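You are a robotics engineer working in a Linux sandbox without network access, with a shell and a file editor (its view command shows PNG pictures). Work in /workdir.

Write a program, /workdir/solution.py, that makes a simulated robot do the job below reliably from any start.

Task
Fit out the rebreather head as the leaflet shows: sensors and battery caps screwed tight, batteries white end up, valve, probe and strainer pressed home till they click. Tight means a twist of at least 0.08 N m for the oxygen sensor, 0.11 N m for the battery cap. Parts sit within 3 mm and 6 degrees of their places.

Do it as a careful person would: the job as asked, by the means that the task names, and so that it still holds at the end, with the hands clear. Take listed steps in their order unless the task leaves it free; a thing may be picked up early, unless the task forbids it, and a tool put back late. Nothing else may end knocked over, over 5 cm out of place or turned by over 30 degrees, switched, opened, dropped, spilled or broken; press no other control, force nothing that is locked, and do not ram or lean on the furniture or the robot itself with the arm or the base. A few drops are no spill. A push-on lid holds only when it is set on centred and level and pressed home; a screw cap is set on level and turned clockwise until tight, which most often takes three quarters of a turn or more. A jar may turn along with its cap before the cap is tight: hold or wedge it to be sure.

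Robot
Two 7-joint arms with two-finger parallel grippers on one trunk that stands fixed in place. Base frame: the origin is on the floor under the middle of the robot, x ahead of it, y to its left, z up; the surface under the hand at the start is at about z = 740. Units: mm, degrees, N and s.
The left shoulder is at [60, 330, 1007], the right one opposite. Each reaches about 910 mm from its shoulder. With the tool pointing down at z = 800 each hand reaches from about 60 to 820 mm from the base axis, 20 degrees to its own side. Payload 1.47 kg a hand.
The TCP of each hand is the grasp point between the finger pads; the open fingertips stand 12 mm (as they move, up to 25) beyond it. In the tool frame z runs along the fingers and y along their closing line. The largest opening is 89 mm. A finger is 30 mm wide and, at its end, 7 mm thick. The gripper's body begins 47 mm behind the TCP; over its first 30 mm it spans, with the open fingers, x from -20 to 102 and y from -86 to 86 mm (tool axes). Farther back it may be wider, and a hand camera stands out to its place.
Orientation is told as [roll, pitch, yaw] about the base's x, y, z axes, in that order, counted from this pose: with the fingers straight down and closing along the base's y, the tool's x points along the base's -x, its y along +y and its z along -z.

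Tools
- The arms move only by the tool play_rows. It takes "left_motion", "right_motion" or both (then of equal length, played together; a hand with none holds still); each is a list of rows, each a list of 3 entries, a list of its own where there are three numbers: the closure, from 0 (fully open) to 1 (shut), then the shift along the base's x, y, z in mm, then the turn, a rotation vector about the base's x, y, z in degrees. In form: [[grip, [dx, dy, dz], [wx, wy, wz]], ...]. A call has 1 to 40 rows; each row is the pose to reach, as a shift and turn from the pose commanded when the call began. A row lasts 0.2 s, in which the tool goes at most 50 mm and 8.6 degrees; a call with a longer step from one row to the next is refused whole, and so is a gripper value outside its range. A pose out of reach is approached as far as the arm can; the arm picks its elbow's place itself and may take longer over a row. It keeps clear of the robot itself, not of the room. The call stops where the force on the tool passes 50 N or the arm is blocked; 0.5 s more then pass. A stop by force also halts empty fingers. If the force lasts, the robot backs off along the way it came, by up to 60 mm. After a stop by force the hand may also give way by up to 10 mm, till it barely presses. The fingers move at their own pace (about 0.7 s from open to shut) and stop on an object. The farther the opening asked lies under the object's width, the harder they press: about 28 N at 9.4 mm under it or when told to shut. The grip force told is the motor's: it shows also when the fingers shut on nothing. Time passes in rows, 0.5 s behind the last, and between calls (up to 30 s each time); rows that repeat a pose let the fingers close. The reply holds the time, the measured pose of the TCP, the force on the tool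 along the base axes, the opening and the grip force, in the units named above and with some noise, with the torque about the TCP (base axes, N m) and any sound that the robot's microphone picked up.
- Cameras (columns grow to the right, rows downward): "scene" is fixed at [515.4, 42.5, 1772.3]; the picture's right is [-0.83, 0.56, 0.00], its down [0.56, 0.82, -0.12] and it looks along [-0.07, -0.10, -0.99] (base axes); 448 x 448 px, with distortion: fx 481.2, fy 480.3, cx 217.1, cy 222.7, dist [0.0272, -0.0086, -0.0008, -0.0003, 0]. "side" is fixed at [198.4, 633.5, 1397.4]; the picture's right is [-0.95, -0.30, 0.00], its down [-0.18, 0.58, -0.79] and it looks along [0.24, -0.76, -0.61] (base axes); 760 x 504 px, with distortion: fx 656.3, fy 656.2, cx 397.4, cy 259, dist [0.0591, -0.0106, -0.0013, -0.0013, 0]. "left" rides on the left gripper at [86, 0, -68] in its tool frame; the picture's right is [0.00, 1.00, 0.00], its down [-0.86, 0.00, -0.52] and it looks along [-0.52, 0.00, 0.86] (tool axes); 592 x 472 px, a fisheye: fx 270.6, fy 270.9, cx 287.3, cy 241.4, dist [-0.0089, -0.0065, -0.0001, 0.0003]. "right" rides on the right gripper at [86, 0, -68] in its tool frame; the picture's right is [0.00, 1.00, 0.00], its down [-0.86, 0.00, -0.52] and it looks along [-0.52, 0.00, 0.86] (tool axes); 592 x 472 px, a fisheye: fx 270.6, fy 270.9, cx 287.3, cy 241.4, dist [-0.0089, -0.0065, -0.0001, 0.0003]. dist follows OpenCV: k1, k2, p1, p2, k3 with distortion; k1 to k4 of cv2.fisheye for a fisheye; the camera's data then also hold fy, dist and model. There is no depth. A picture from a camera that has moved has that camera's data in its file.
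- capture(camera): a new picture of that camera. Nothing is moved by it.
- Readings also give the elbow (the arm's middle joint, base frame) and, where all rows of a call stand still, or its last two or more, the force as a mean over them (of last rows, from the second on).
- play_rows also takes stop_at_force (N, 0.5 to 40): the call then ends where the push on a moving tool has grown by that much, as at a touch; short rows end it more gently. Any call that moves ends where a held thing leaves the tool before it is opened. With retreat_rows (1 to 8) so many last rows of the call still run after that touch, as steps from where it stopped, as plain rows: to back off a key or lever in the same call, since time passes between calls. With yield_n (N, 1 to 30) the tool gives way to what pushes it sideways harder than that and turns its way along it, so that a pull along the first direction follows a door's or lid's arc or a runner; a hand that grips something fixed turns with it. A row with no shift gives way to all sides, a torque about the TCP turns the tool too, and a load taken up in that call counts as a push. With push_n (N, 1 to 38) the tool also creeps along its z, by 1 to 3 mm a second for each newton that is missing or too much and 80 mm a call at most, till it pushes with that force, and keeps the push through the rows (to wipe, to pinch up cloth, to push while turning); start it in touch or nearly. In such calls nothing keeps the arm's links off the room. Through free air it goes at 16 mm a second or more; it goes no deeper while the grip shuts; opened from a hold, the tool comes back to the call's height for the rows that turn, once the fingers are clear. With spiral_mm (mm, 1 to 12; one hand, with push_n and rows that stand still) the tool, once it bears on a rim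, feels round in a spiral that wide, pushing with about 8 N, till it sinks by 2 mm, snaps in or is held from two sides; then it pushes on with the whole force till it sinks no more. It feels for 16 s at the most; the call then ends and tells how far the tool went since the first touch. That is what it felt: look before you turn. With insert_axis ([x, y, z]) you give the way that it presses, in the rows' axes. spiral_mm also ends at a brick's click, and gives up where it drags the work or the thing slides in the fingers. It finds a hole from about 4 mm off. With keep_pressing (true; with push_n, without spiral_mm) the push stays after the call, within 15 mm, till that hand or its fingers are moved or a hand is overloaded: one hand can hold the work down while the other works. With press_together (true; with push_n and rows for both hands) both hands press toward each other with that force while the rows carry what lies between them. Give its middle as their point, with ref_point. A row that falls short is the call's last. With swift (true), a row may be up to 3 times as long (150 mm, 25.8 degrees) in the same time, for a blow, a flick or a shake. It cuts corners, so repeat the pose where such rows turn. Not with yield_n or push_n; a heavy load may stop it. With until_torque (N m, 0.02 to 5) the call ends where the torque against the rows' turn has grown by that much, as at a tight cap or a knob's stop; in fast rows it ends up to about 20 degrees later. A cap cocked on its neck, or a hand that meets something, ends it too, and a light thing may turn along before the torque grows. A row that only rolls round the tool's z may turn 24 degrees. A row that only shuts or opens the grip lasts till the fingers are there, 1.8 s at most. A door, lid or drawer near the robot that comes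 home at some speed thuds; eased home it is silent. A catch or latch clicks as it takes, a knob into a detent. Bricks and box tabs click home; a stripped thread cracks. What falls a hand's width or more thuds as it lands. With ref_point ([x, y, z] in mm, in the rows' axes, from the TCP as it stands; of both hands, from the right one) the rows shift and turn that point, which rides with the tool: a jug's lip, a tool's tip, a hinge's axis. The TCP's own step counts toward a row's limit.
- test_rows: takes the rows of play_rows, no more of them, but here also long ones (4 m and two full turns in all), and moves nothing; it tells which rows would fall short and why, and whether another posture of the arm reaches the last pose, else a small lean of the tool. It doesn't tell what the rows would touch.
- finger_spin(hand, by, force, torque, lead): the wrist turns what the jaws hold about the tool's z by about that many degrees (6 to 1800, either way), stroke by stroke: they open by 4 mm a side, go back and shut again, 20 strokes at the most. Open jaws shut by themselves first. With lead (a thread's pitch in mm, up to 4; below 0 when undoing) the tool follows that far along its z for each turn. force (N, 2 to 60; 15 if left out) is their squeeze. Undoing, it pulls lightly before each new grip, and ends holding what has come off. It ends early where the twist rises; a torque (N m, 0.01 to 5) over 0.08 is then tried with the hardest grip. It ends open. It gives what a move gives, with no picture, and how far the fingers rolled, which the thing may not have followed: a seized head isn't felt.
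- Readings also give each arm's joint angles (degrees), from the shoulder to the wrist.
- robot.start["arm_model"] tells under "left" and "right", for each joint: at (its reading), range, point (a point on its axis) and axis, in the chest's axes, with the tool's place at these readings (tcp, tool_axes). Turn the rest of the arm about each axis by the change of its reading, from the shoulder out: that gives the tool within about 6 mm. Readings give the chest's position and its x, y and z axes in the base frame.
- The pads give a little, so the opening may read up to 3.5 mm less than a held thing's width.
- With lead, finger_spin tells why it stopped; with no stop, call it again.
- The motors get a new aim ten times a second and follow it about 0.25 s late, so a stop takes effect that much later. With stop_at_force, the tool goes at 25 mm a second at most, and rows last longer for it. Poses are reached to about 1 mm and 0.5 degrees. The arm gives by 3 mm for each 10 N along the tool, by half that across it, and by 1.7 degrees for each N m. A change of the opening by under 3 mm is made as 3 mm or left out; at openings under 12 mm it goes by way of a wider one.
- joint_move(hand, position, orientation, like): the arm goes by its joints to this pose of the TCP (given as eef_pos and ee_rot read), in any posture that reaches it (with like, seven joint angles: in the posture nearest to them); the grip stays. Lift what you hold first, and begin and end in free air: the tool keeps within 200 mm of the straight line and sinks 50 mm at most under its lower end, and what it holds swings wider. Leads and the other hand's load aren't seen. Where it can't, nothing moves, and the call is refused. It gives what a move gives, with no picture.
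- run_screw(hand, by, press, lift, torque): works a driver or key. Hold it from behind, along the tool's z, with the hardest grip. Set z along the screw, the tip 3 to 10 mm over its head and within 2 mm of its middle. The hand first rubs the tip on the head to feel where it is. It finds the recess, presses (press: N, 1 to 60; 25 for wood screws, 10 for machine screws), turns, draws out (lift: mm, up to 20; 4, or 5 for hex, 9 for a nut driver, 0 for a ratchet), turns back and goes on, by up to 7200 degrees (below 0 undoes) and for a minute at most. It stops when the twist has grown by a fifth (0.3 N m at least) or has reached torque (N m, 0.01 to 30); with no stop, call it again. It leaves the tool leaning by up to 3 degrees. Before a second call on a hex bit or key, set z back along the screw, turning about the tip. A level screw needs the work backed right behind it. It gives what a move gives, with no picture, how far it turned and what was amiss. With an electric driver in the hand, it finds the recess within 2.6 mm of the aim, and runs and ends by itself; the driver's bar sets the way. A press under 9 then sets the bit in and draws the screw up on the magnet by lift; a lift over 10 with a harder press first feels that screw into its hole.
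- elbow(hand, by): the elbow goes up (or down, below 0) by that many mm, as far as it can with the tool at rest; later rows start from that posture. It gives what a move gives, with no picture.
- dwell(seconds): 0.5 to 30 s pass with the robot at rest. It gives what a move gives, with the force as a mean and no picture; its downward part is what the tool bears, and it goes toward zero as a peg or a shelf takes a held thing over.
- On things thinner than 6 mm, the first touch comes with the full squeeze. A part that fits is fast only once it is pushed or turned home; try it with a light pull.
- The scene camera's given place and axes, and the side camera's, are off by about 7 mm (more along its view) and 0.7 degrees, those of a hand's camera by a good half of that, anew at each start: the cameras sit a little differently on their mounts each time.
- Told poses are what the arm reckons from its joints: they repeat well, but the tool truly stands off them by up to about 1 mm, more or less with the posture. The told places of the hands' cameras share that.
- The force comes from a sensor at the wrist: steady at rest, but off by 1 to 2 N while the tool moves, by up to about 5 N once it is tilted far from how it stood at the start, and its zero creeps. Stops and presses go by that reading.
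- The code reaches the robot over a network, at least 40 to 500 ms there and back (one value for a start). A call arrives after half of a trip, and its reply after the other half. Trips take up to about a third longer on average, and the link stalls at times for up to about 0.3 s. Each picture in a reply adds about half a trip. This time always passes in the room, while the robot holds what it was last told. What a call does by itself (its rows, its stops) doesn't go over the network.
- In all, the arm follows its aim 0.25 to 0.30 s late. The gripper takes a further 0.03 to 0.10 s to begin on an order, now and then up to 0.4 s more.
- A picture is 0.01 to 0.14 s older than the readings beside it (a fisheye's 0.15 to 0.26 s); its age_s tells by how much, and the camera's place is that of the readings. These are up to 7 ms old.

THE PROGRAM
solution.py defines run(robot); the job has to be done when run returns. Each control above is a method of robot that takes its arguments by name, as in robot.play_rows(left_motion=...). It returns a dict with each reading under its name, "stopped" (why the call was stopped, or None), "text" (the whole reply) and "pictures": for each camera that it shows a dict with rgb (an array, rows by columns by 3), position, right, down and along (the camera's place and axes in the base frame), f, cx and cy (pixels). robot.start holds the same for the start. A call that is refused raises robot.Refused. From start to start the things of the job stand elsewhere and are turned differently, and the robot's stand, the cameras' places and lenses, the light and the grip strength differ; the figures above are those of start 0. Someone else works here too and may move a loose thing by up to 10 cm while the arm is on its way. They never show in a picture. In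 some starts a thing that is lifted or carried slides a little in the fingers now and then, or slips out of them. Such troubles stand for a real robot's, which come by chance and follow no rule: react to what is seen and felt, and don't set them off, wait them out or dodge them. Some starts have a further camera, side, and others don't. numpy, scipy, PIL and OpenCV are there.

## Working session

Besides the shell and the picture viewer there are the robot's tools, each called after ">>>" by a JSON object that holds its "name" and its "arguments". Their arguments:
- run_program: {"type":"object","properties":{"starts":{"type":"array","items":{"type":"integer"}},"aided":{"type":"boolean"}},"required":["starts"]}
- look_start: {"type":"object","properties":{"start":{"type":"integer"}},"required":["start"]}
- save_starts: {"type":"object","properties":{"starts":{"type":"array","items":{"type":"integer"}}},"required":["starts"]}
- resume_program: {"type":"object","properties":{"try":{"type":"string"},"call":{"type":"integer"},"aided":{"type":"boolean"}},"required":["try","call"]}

Start 0 reads:
time: 0.0
left_eef_pos: [363.0, 148.1, 1110.6]
left_ee_rot: [0.1, 0.0, 0.0]
left_contact_force: [0.0, 0.0, 0.0]
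left_ft_torque: [0.0, 0.0, 0.0]
left_gripper_width: 88.7
left_finger_force: 0.0
left_joint angles: [60.9, -25.9, -22.4, 115.9, -9.6, 88.3, -139.1]
left_elbow: [35.9, 413.0, 1292.1]
right_eef_pos: [423.1, -188.4, 1073.0]
right_ee_rot: [0.0, -0.1, 0.0]
right_contact_force: [0.0, 0.0, 0.0]
right_ft_torque: [0.0, 0.0, 0.0]
right_gripper_width: 88.7
right_finger_force: 0.1
right_joint angles: [82.0, -28.6, -47.3, 116.4, -20.8, 84.3, -139.4]
right_elbow: [82.8, -443.1, 1280.8]
chest position: [-0.2, -0.2, 1007.2]
chest axes: [[1.0, 0.0004, 0.0], [-0.0004, 1.0, 0.0], [0.0, 0.0, 1.0]]
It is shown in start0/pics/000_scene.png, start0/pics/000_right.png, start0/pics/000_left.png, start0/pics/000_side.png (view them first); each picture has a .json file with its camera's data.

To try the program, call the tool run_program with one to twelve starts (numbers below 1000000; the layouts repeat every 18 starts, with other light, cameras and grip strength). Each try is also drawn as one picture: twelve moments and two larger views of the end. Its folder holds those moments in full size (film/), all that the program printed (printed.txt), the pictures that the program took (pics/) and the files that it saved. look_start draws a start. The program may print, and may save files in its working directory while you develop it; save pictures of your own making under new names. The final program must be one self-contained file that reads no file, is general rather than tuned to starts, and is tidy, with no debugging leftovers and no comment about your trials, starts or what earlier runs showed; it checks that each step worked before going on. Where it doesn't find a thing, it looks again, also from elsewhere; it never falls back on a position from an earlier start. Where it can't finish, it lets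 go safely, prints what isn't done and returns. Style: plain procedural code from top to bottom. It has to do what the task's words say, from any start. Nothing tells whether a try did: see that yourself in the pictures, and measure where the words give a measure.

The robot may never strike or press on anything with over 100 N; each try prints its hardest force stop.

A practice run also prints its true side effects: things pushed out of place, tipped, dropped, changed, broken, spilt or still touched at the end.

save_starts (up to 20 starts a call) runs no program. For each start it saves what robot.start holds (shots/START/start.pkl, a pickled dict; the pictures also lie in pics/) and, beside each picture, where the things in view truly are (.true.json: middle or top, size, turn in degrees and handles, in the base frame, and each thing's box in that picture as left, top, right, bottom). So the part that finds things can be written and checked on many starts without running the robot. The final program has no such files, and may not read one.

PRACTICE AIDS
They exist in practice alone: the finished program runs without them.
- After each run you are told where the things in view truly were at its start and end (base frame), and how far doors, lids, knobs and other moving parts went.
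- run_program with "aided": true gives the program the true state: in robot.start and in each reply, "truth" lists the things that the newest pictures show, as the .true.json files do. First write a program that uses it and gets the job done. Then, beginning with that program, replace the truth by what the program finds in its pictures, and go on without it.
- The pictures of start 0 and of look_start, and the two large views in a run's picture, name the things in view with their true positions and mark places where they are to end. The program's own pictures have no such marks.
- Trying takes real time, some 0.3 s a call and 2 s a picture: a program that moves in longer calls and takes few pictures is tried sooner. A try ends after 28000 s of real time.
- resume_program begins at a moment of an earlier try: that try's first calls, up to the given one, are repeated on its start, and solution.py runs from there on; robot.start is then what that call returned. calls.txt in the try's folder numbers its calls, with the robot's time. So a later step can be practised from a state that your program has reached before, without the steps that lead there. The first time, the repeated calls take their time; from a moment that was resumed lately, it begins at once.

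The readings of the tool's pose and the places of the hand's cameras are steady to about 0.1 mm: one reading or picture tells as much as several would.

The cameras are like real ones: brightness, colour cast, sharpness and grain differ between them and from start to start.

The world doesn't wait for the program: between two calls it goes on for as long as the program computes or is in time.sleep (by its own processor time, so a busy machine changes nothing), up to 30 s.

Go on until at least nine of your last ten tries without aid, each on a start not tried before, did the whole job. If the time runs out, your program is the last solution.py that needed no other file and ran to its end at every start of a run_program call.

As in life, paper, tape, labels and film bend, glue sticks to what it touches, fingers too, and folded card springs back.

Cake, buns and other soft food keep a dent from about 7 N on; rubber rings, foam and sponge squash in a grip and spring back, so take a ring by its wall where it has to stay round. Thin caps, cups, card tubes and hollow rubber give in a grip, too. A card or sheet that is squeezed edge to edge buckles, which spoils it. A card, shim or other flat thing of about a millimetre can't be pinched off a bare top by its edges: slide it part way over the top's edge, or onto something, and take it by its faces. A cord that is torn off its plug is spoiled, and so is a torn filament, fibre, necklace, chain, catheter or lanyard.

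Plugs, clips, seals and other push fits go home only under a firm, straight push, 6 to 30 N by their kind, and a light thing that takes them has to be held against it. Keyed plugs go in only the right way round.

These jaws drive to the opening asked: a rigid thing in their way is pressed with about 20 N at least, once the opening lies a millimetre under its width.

```bash
cd /workdir; ls -laR . | head -60; for f in start0/pics/*.json; do echo $f; cat $f; echo; done; nproc; free -g; python3 -c "import cv2, scipy, numpy, sys; print(cv2.__version__, scipy.__version__, numpy.__version__, sys.version)"; pip list 2>/dev/null
```

```text
.:
total 16
drwxr-xr-x  4 agent agent 4096 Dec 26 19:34 .
drwxr-xr-x 22 root  root  4096 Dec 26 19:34 ..
drwxr-xr-x  2 agent agent 4096 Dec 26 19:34 pics
drwxr-xr-x  3 agent agent 4096 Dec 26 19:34 start0

./pics:
total 8
drwxr-xr-x 2 agent agent 4096 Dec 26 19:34 .
drwxr-xr-x 4 agent agent 4096 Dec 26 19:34 ..

./start0:
total 12
drwxr-xr-x 3 agent agent 4096 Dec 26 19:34 .
drwxr-xr-x 4 agent agent 4096 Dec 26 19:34 ..
drwxr-xr-x 2 agent agent 4096 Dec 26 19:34 pics

./start0/pics:
total 1800
drwxr-xr-x 2 agent agent   4096 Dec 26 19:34 .
drwxr-xr-x 3 agent agent   4096 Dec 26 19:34 ..
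-rw-r--r-- 1 agent agent    271 Jan  1  1970 000_left.json
-rw-r--r-- 1 agent agent 428308 Jan  1  1970 000_left.png
-rw-r--r-- 1 agent agent    273 Jan  1  1970 000_right.json
-rw-r--r-- 1 agent agent 420572 Jan  1  1970 000_right.png
-rw-r--r-- 1 agent agent    275 Jan  1  1970 000_scene.json
-rw-r--r-- 1 agent agent 311961 Jan  1  1970 000_scene.png
-rw-r--r-- 1 agent agent    276 Jan  1  1970 000_side.json
-rw-r--r-- 1 agent agent 647220 Jan  1  1970 000_side.png
start0/pics/000_left.json
{"position": [276.3, 148.8, 1178.7], "right": [-0.0014, 1.0, 0.0018], "down": [0.8565, 0.0003, 0.5162], "along": [0.5162, 0.0023, -0.8565], "f": 270.6, "cx": 287.3, "cy": 241.4, "fy": 270.9, "dist": [-0.0089, -0.0065, -0.0001, 0.0003], "model": "fisheye", "age_s": 0.152}
start0/pics/000_right.json
{"position": [336.3, -188.2, 1141.5], "right": [-0.0002, 1.0, -0.001], "down": [0.8554, 0.0006, 0.5179], "along": [0.5179, -0.0008, -0.8554], "f": 270.6, "cx": 287.3, "cy": 241.4, "fy": 270.9, "dist": [-0.0089, -0.0065, -0.0001, 0.0003], "model": "fisheye", "age_s": 0.203}
start0/pics/000_scene.json
{"position": [515.4, 42.5, 1772.3], "right": [-0.8272, 0.5619, 0.0], "down": [0.5577, 0.8209, -0.1232], "along": [-0.0692, -0.1019, -0.9924], "f": 481.2, "cx": 217.1, "cy": 222.7, "fy": 480.3, "dist": [0.0272, -0.0086, -0.0008, -0.0003, 0], "model": "radial", "age_s": 0.028}
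start0/pics/000_side.json
{"position": [198.4, 633.5, 1397.4], "right": [-0.9532, -0.3023, 0.0], "down": [-0.1841, 0.5806, -0.7931], "along": [0.2397, -0.756, -0.6091], "f": 656.3, "cx": 397.4, "cy": 259.0, "fy": 656.2, "dist": [0.0591, -0.0106, -0.0013, -0.0013, 0], "model": "radial", "age_s": 0.037}
2
               total        used        free      shared  buff/cache   available
Mem:               3           0           3           0           0           3
Swap:              0           0           0
4.12.0 1.16.1 2.3.5 3.13.15 (main, Aug  5 2026, 12:25:43) [GCC 15.3.0]
```

View /workdir/start0/pics/000_scene.png

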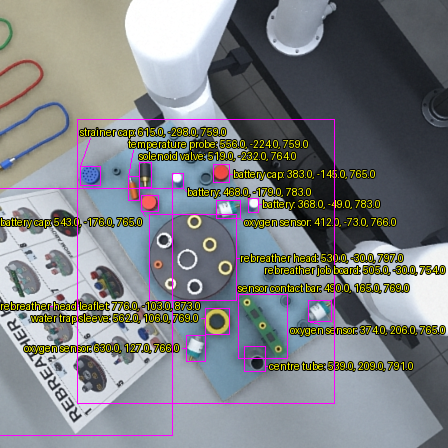

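View /workdir/start0/pics/000_right.png

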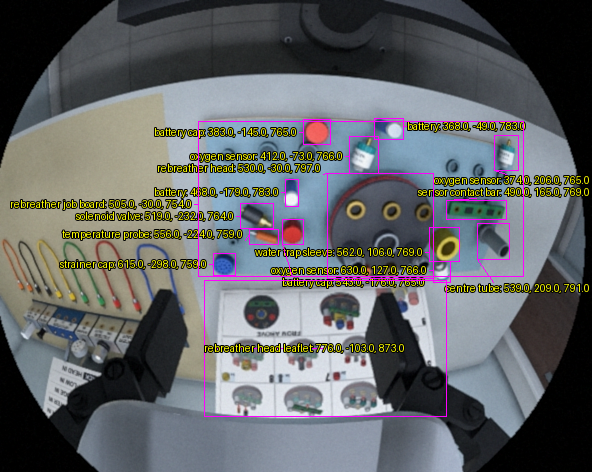

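View /workdir/start0/pics/000_left.png

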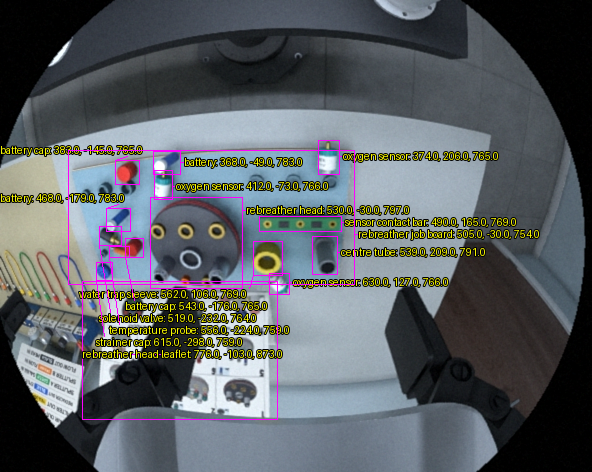

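View /workdir/start0/pics/000_side.png

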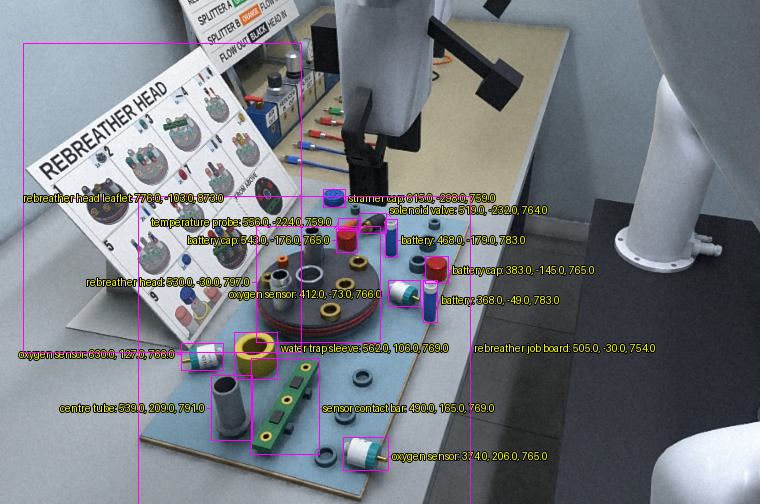

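>>> {"name": "save_starts", "arguments": {"starts": [0,1,2,3,4,5,6,7,8,9,10,11,12,13,14,15,16,17]}}

```text
shots/0: start.pkl, pics/000_scene.true.json, pics/000_right.true.json, pics/000_left.true.json, pics/000_side.true.json
shots/1: start.pkl, pics/000_scene.true.json, pics/000_right.true.json, pics/000_left.true.json, pics/000_side.true.json
shots/2: start.pkl, pics/000_scene.true.json, pics/000_right.true.json, pics/000_left.true.json, pics/000_side.true.json
shots/3: start.pkl, pics/000_scene.true.json, pics/000_right.true.json, pics/000_left.true.json, pics/000_side.true.json
shots/4: start.pkl, pics/000_scene.true.json, pics/000_right.true.json, pics/000_left.true.json, pics/000_side.true.json
shots/5: start.pkl, pics/000_scene.true.json, pics/000_right.true.json, pics/000_left.true.json, pics/000_side.true.json
shots/6: start.pkl, pics/000_scene.true.json, pics/000_right.true.json, pics/000_left.true.json, pics/000_side.true.json
shots/7: start.pkl, pics/000_scene.true.json, pics/000_right.true.json, pics/000_left.true.json, pics/000_side.true.json
shots/8: start.pkl, pics/000_scene.true.json, pics/000_right.true.json, pics/000_left.true.json, pics/000_side.true.json
shots/9: start.pkl, pics/000_scene.true.json, pics/000_right.true.json, pics/000_left.true.json, pics/000_side.true.json
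shots/10: start.pkl, pics/000_scene.true.json, pics/000_right.true.json, pics/000_left.true.json, pics/000_side.true.json
shots/11: start.pkl, pics/000_scene.true.json, pics/000_right.true.json, pics/000_left.true.json, pics/000_side.true.json
shots/12: start.pkl, pics/000_scene.true.json, pics/000_right.true.json, pics/000_left.true.json, pics/000_side.true.json
shots/13: start.pkl, pics/000_scene.true.json, pics/000_right.true.json, pics/000_left.true.json, pics/000_side.true.json
shots/14: start.pkl, pics/000_scene.true.json, pics/000_right.true.json, pics/000_left.true.json, pics/000_side.true.json
shots/15: start.pkl, pics/000_scene.true.json, pics/000_right.true.json, pics/000_left.true.json, pics/000_side.true.json
shots/16: start.pkl, pics/000_scene.true.json, pics/000_right.true.json, pics/000_left.true.json, pics/000_side.true.json
shots/17: start.pkl, pics/000_scene.true.json, pics/000_right.true.json, pics/000_left.true.json, pics/000_side.true.json
```

```bash
cd /workdir; ls -R shots/0; cat shots/0/pics/000_scene.true.json; echo; python3 -c "
import pickle
s=pickle.load(open('shots/0/start.pkl','rb'))
for k,v in s.items():
    if k=='pictures':
        for c,p in v.items(): print(c,{a:(b if a!='rgb' else b.shape) for a,b in p.items()})
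    else: print(k,repr(v))
"
```

```text
shots/0:
pics
start.pkl

shots/0/pics:
000_left.json
000_left.png
000_left.true.json
000_right.json
000_right.png
000_right.true.json
000_scene.json
000_scene.png
000_scene.true.json
000_side.json
000_side.png
000_side.true.json
{"time_s": 0.0, "things": [{"name": "sensor contact bar", "centre": [490.0, 165.0, 769.0], "size": [140.0, 24.0, 12.0], "yaw": -90.0, "tilt": 0, "foot_top_z": [763.0, 775.0], "box": [238, 294, 287, 358]}, {"name": "battery", "centre": [468.0, -179.0, 783.0], "size": [18.0, 18.0, 65.0], "yaw": 85.0, "tilt": 0, "foot_top_z": [751.0, 816.0], "box": [172, 173, 183, 188]}, {"name": "battery", "centre": [368.0, -49.0, 783.0], "size": [18.0, 18.0, 65.0], "yaw": 29.0, "tilt": 0, "foot_top_z": [751.0, 816.0], "box": [248, 198, 258, 212]}, {"name": "centre tube", "centre": [539.0, 209.0, 791.0], "size": [42.0, 42.0, 80.0], "yaw": -173.0, "tilt": 0, "foot_top_z": [751.0, 831.0], "box": [244, 346, 265, 371]}, {"name": "water trap sleeve", "centre": [562.0, 106.0, 769.0], "size": [50.0, 50.0, 36.0], "yaw": 156.0, "tilt": 0, "foot_top_z": [751.0, 787.0], "box": [205, 308, 229, 334]}, {"name": "oxygen sensor", "centre": [412.0, -73.0, 766.0], "size": [29.0, 29.0, 52.0], "yaw": 74.0, "tilt": 90, "foot_top_z": [746.0, 785.0], "box": [216, 200, 240, 218]}, {"name": "oxygen sensor", "centre": [630.0, 127.0, 766.0], "size": [29.0, 29.0, 52.0], "yaw": 125.0, "tilt": 90, "foot_top_z": [750.0, 781.0], "box": [186, 335, 205, 361]}, {"name": "oxygen sensor", "centre": [374.0, 206.0, 765.0], "size": [29.0, 29.0, 52.0], "yaw": 92.0, "tilt": 91, "foot_top_z": [748.0, 783.0], "box": [308, 300, 331, 321]}, {"name": "battery cap", "centre": [543.0, -176.0, 765.0], "size": [33.0, 33.0, 28.0], "yaw": -81.0, "tilt": 0, "foot_top_z": [751.0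, 779.0], "box": [141, 195, 158, 211]}, {"name": "battery cap", "centre": [383.0, -145.0, 765.0], "size": [33.0, 33.0, 28.0], "yaw": -54.0, "tilt": 0, "foot_top_z": [751.0, 779.0], "box": [213, 164, 229, 182]}, {"name": "solenoid valve", "centre": [519.0, -232.0, 764.0], "size": [25.0, 25.0, 53.0], "yaw": -31.0, "tilt": 90, "foot_top_z": [747.0, 780.0], "box": [139, 162, 151, 187]}, {"name": "temperature probe", "centre": [556.0, -224.0, 759.0], "size": [15.0, 15.0, 49.0], "yaw": -19.0, "tilt": 90, "foot_top_z": [750.0, 767.0], "box": [128, 176, 139, 200]}, {"name": "strainer cap", "centre": [615.0, -298.0, 759.0], "size": [38.0, 38.0, 17.0], "yaw": 79.0, "tilt": 0, "foot_top_z": [751.0, 768.0], "box": [80, 166, 100, 185]}, {"name": "rebreather head", "centre": [530.0, -30.0, 797.0], "size": [176.0, 176.0, 92.0], "yaw": -90.0, "tilt": 0, "foot_top_z": [751.0, 843.0], "box": [149, 214, 236, 300]}, {"name": "rebreather job board", "centre": [505.0, -30.0, 754.0], "size": [560.0, 280.0, 29.0], "yaw": -90.0, "tilt": 0, "foot_top_z": [740.0, 769.0], "box": [77, 119, 334, 403]}, {"name": "rebreather head leaflet", "centre": [776.0, -103.0, 873.0], "size": [420.0, 193.0, 265.0], "yaw": -87.0, "tilt": 0, "foot_top_z": [740.0, 1005.0], "box": [-16, 188, 172, 435]}]}
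stopped None
text 'time: 0.0\nleft_eef_pos: [363.0, 148.1, 1110.6]\nleft_ee_rot: [0.1, 0.0, 0.0]\nleft_contact_force: [0.0, 0.0, 0.0]\nleft_ft_torque: [0.0, 0.0, 0.0]\nleft_gripper_width: 88.7\nleft_finger_force: 0.0\nleft_joint angles: [60.9, -25.9, -22.4, 115.9, -9.6, 88.3, -139.1]\nleft_elbow: [35.9, 413.0, 1292.1]\nright_eef_pos: [423.1, -188.4, 1073.0]\nright_ee_rot: [0.0, -0.1, 0.0]\nright_contact_force: [0.0, 0.0, 0.0]\nright_ft_torque: [0.0, 0.0, 0.0]\nright_gripper_width: 88.7\nright_finger_force: 0.1\nright_joint angles: [82.0, -28.6, -47.3, 116.4, -20.8, 84.3, -139.4]\nright_elbow: [82.8, -443.1, 1280.8]\nchest position: [-0.2, -0.2, 1007.2]\nchest axes: [[1.0, 0.0004, 0.0], [-0.0004, 1.0, 0.0], [0.0, 0.0, 1.0]]'
time 0.0
left_eef_pos [363.0, 148.1, 1110.6]
left_ee_rot [0.1, 0.0, 0.0]
left_contact_force [0.0, 0.0, 0.0]
left_ft_torque [0.0, 0.0, 0.0]
left_gripper_width 88.7
left_finger_force 0.0
left_joint angles [60.9, -25.9, -22.4, 115.9, -9.6, 88.3, -139.1]
left_elbow [35.9, 413.0, 1292.1]
right_eef_pos [423.1, -188.4, 1073.0]
right_ee_rot [0.0, -0.1, 0.0]
right_contact_force [0.0, 0.0, 0.0]
right_ft_torque [0.0, 0.0, 0.0]
right_gripper_width 88.7
right_finger_force 0.1
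right_joint angles [82.0, -28.6, -47.3, 116.4, -20.8, 84.3, -139.4]
right_elbow [82.8, -443.1, 1280.8]
chest position [-0.2, -0.2, 1007.2]
chest axes [[1.0, 0.0004, 0.0], [-0.0004, 1.0, 0.0], [0.0, 0.0, 1.0]]
scene {'position': array([ 515.4,   42.5, 1772.3]), 'right': array([-0.8272,  0.5619,  0.    ]), 'down': array([ 0.5577,  0.8209, -0.1232]), 'along': array([-0.0692, -0.1019, -0.9924]), 'f': 481.2, 'cx': 217.1, 'cy': 222.7, 'fy': 480.3, 'dist': array([ 0.0272, -0.0086, -0.0008, -0.0003,  0.    ]), 'model': 'radial', 'age_s': 0.028, 'rgb': (448, 448, 3)}
right {'position': array([ 336.3, -188.2, 1141.5]), 'right': array([-2.e-04,  1.e+00, -1.e-03]), 'down': array([8.554e-01, 6.000e-04, 5.179e-01]), 'along': array([ 5.179e-01, -8.000e-04, -8.554e-01]), 'f': 270.6, 'cx': 287.3, 'cy': 241.4, 'fy': 270.9, 'dist': array([-0.0089, -0.0065, -0.0001,  0.0003]), 'model': 'fisheye', 'age_s': 0.203, 'rgb': (472, 592, 3)}
left {'position': array([ 276.3,  148.8, 1178.7]), 'right': array([-0.0014,  1.    ,  0.0018]), 'down': array([8.565e-01, 3.000e-04, 5.162e-01]), 'along': array([ 0.5162,  0.0023, -0.8565]), 'f': 270.6, 'cx': 287.3, 'cy': 241.4, 'fy': 270.9, 'dist': array([-0.0089, -0.0065, -0.0001,  0.0003]), 'model': 'fisheye', 'age_s': 0.152, 'rgb': (472, 592, 3)}
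side {'position': array([ 198.4,  633.5, 1397.4]), 'right': array([-0.9532, -0.3023,  0.    ]), 'down': array([-0.1841,  0.5806, -0.7931]), 'along': array([ 0.2397, -0.756 , -0.6091]), 'f': 656.3, 'cx': 397.4, 'cy': 259.0, 'fy': 656.2, 'dist': array([ 0.0591, -0.0106, -0.0013, -0.0013,  0.    ]), 'model': 'radial', 'age_s': 0.037, 'rgb': (504, 760, 3)}
arm_model {'left': {'at': [60.88, -25.85, -22.36, 115.94, -9.6, 88.3, -139.1], 'range': [[-175.0, 175.0], [-116.0, 118.0], [-175.0, 175.0], [-3.0, 181.0], [-175.0, 175.0], [-95.0, 178.0], [-175.0, 175.0]], 'point': [[60.0, 330.0, 0.0], [60.0, 330.0, 0.0], [-2.2, 441.6, 263.7], [36.5, 413.2, 284.8], [305.6, 197.3, 350.6], [305.6, 197.3, 350.6], [363.0, 147.7, 253.5]], 'axis': [[0.0, 0.0, -1.0], [0.8736, 0.4866, 0.0], [0.2122, -0.381, -0.8999], [0.6414, 0.7491, -0.1659], [-0.7558, 0.654, 0.031], [0.6544, 0.7562, 0.0008], [0.0004, -0.0015, 1.0]], 'slides': [False, False, False, False, False, False, False], 'tcp': [363.0, 148.0, 103.7], 'tool_axes': [[-1.0, -0.0004, 0.0004], [-0.0004, 1.0, 0.0015], [-0.0004, 0.0015, -1.0]]}, 'right': {'at': [82.02, -28.64, -47.27, 116.37, -20.81, 84.33, -139.36], 'range': [[-175.0, 175.0], [-116.0, 118.0], [-175.0, 175.0], [-3.0, 181.0], [-175.0, 175.0], [-95.0, 178.0], [-175.0, 175.0]], 'point': [[60.0, -330.0, 0.0], [60.0, -330.0, 0.0], [40.5, -469.1, 257.2], [83.0, -443.5, 274.2], [365.0, -237.8, 312.7], [365.0, -237.8, 312.7], [422.8, -188.4, 215.7]], 'axis': [[0.0, 0.0, 1.0], [-0.9903, 0.1389, 0.0], [-0.0666, -0.4747, 0.8776], [-0.5824, 0.7327, 0.3521], [0.7554, 0.6478, -0.0984], [-0.6511, 0.759, -0.0016], [0.0014, -0.0009, -1.0]], 'slides': [False, False, False, False, False, False, False], 'tcp': [423.1, -188.5, 65.9], 'tool_axes': [[-1.0, 0.0002, -0.0014], [0.0002, 1.0, -0.0009], [0.0014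, -0.0009, -1.0]]}}
```

```bash
cd /workdir; mkdir -p v; cat > tools_mont.py <<'E'
import cv2, numpy as np, pickle, sys
def mont(ims, cols):
    h=max(i.shape[0] for i in ims); w=max(i.shape[1] for i in ims)
    rows=(len(ims)+cols-1)//cols
    M=np.zeros((rows*h,cols*w,3),np.uint8)
    for k,i in enumerate(ims):
        M[k//cols*h:k//cols*h+i.shape[0],k%cols*w:k%cols*w+i.shape[1]]=i
    return M
E
python3 -c "
from tools_mont import *
ims=[]
for s in range(18):
    S=pickle.load(open(f'shots/{s}/start.pkl','rb'))
    im=S['pictures']['scene']['rgb'][:,:,::-1].copy()
    print(s,list(S['pictures']),im.shape,S['pictures']['scene']['position'],S['left_eef_pos'],S['right_eef_pos'],S['chest position'], S['pictures']['left']['rgb'].shape, S['pictures']['left']['f'])
    cv2.putText(im,str(s),(5,25),0,0.8,(0,255,255),2)
    ims.append(im)
cv2.imwrite('v/m1.png',mont(ims[:9],3))
cv2.imwrite('v/m2.png',mont(ims[9:],3))
S=pickle.load(open(f'shots/0/start.pkl','rb'))
im=S['pictures']['side']['rgb'][:,:,::-1]
cv2.imwrite('v/side.png',cv2.resize(im[30:504,0:480],None,fx=3,fy=3,interpolation=cv2.INTER_CUBIC))
"
```

```text
0 ['scene', 'right', 'left', 'side'] (448, 448, 3) [ 515.4   42.5 1772.3] [363.0, 148.1, 1110.6] [423.1, -188.4, 1073.0] [-0.2, -0.2, 1007.2] (472, 592, 3) 270.6
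1 ['scene', 'right', 'left', 'side'] (448, 448, 3) [ 616.8   53.3 1810.9] [408.8, 217.3, 1100.0] [446.1, -123.8, 1054.7] [0.2, 0.1, 1006.8] (472, 592, 3) 270.6
2 ['scene', 'right', 'left', 'side'] (448, 448, 3) [ 630.4  -22.7 1773.3] [455.0, 83.8, 1046.3] [401.8, -228.6, 1086.9] [0.1, -0.1, 1006.8] (472, 592, 3) 270.6
3 ['scene', 'right', 'left', 'side'] (448, 448, 3) [ 332.4  -52.4 1728.6] [429.5, 171.2, 1064.6] [476.4, -304.6, 1026.1] [-0.2, 0.0, 1007.1] (472, 592, 3) 270.6
4 ['scene', 'right', 'left', 'side'] (448, 448, 3) [ 480.5 -224.5 1700.9] [422.8, 188.4, 1059.8] [427.0, -178.8, 1060.7] [0.2, -0.1, 1007.0] (472, 592, 3) 270.6
5 ['scene', 'right', 'left', 'side'] (448, 448, 3) [ 374.6 -175.9 1814.5] [376.4, 111.5, 1068.6] [352.5, -170.5, 1100.0] [0.1, -0.1, 1007.1] (472, 592, 3) 270.6
6 ['scene', 'right', 'left', 'side'] (448, 448, 3) [ 378.2  -66.9 1817.8] [379.0, 98.5, 1108.1] [397.4, -236.9, 1086.2] [0.1, 0.1, 1006.9] (472, 592, 3) 270.6
7 ['scene', 'right', 'left', 'side'] (448, 448, 3) [ 401.9  -52.8 1775.4] [422.2, 189.0, 1038.4] [414.9, -205.0, 1019.4] [0.1, -0.1, 1007.1] (472, 592, 3) 270.6
8 ['scene', 'right', 'left', 'side'] (448, 448, 3) [ 301.8  -52.9 1740.9] [458.6, 224.6, 1026.1] [406.3, -223.3, 1044.7] [-0.0, -0.1, 1006.9] (472, 592, 3) 270.6
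9 ['scene', 'right', 'left', 'side'] (448, 448, 3) [ 373.6 -159.3 1803.5] [431.0, 168.7, 1041.3] [369.0, -133.8, 1097.3] [0.0, 0.0, 1007.0] (472, 592, 3) 270.6
10 ['scene', 'right', 'left', 'side'] (448, 448, 3) [ 758.1   48.6 1749.3] [362.1, 150.7, 1086.3] [439.2, -145.7, 1015.0] [0.0, -0.0, 1007.1] (472, 592, 3) 270.6
11 ['scene', 'right', 'left', 'side'] (448, 448, 3) [ 803.9  165.  1730.6] [416.6, 201.4, 1039.6] [426.4, -180.1, 1036.3] [-0.0, 0.0, 1007.0] (472, 592, 3) 270.6
12 ['scene', 'right', 'left', 'side'] (448, 448, 3) [ 182.4 -345.6 2029.4] [417.2, 199.9, 1049.1] [414.1, -206.9, 1052.2] [0.1, 0.1, 1007.0] (472, 592, 3) 270.6
13 ['scene', 'right', 'left', 'side'] (448, 448, 3) [ 174.7  119.3 1761.1] [383.3, 260.0, 1115.3] [378.8, -99.3, 1114.2] [0.2, -0.2, 1006.9] (472, 592, 3) 270.6
14 ['scene', 'right', 'left', 'side'] (448, 448, 3) [ 562.5 -213.7 1777.3] [458.8, 61.4, 1025.8] [388.0, -251.9, 1093.4] [-0.1, 0.1, 1007.0] (472, 592, 3) 270.6
15 ['scene', 'right', 'left', 'side'] (448, 448, 3) [ 532.6  205.8 1763.4] [356.6, 161.2, 1094.0] [358.5, -158.7, 1113.3] [-0.0, -0.1, 1006.9] (472, 592, 3) 270.6
16 ['scene', 'right', 'left', 'side'] (448, 448, 3) [ 544.3  117.3 1808.9] [430.6, 168.8, 1008.7] [365.3, -142.1, 1090.6] [-0.0, -0.2, 1007.0] (472, 592, 3) 270.6
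17 ['scene', 'right', 'left', 'side'] (448, 448, 3) [ 345.1 -104.2 1890. ] [438.2, 149.8, 1031.9] [442.8, -676.5, 1019.2] [0.0, 0.2, 1006.9] (472, 592, 3) 270.6
```

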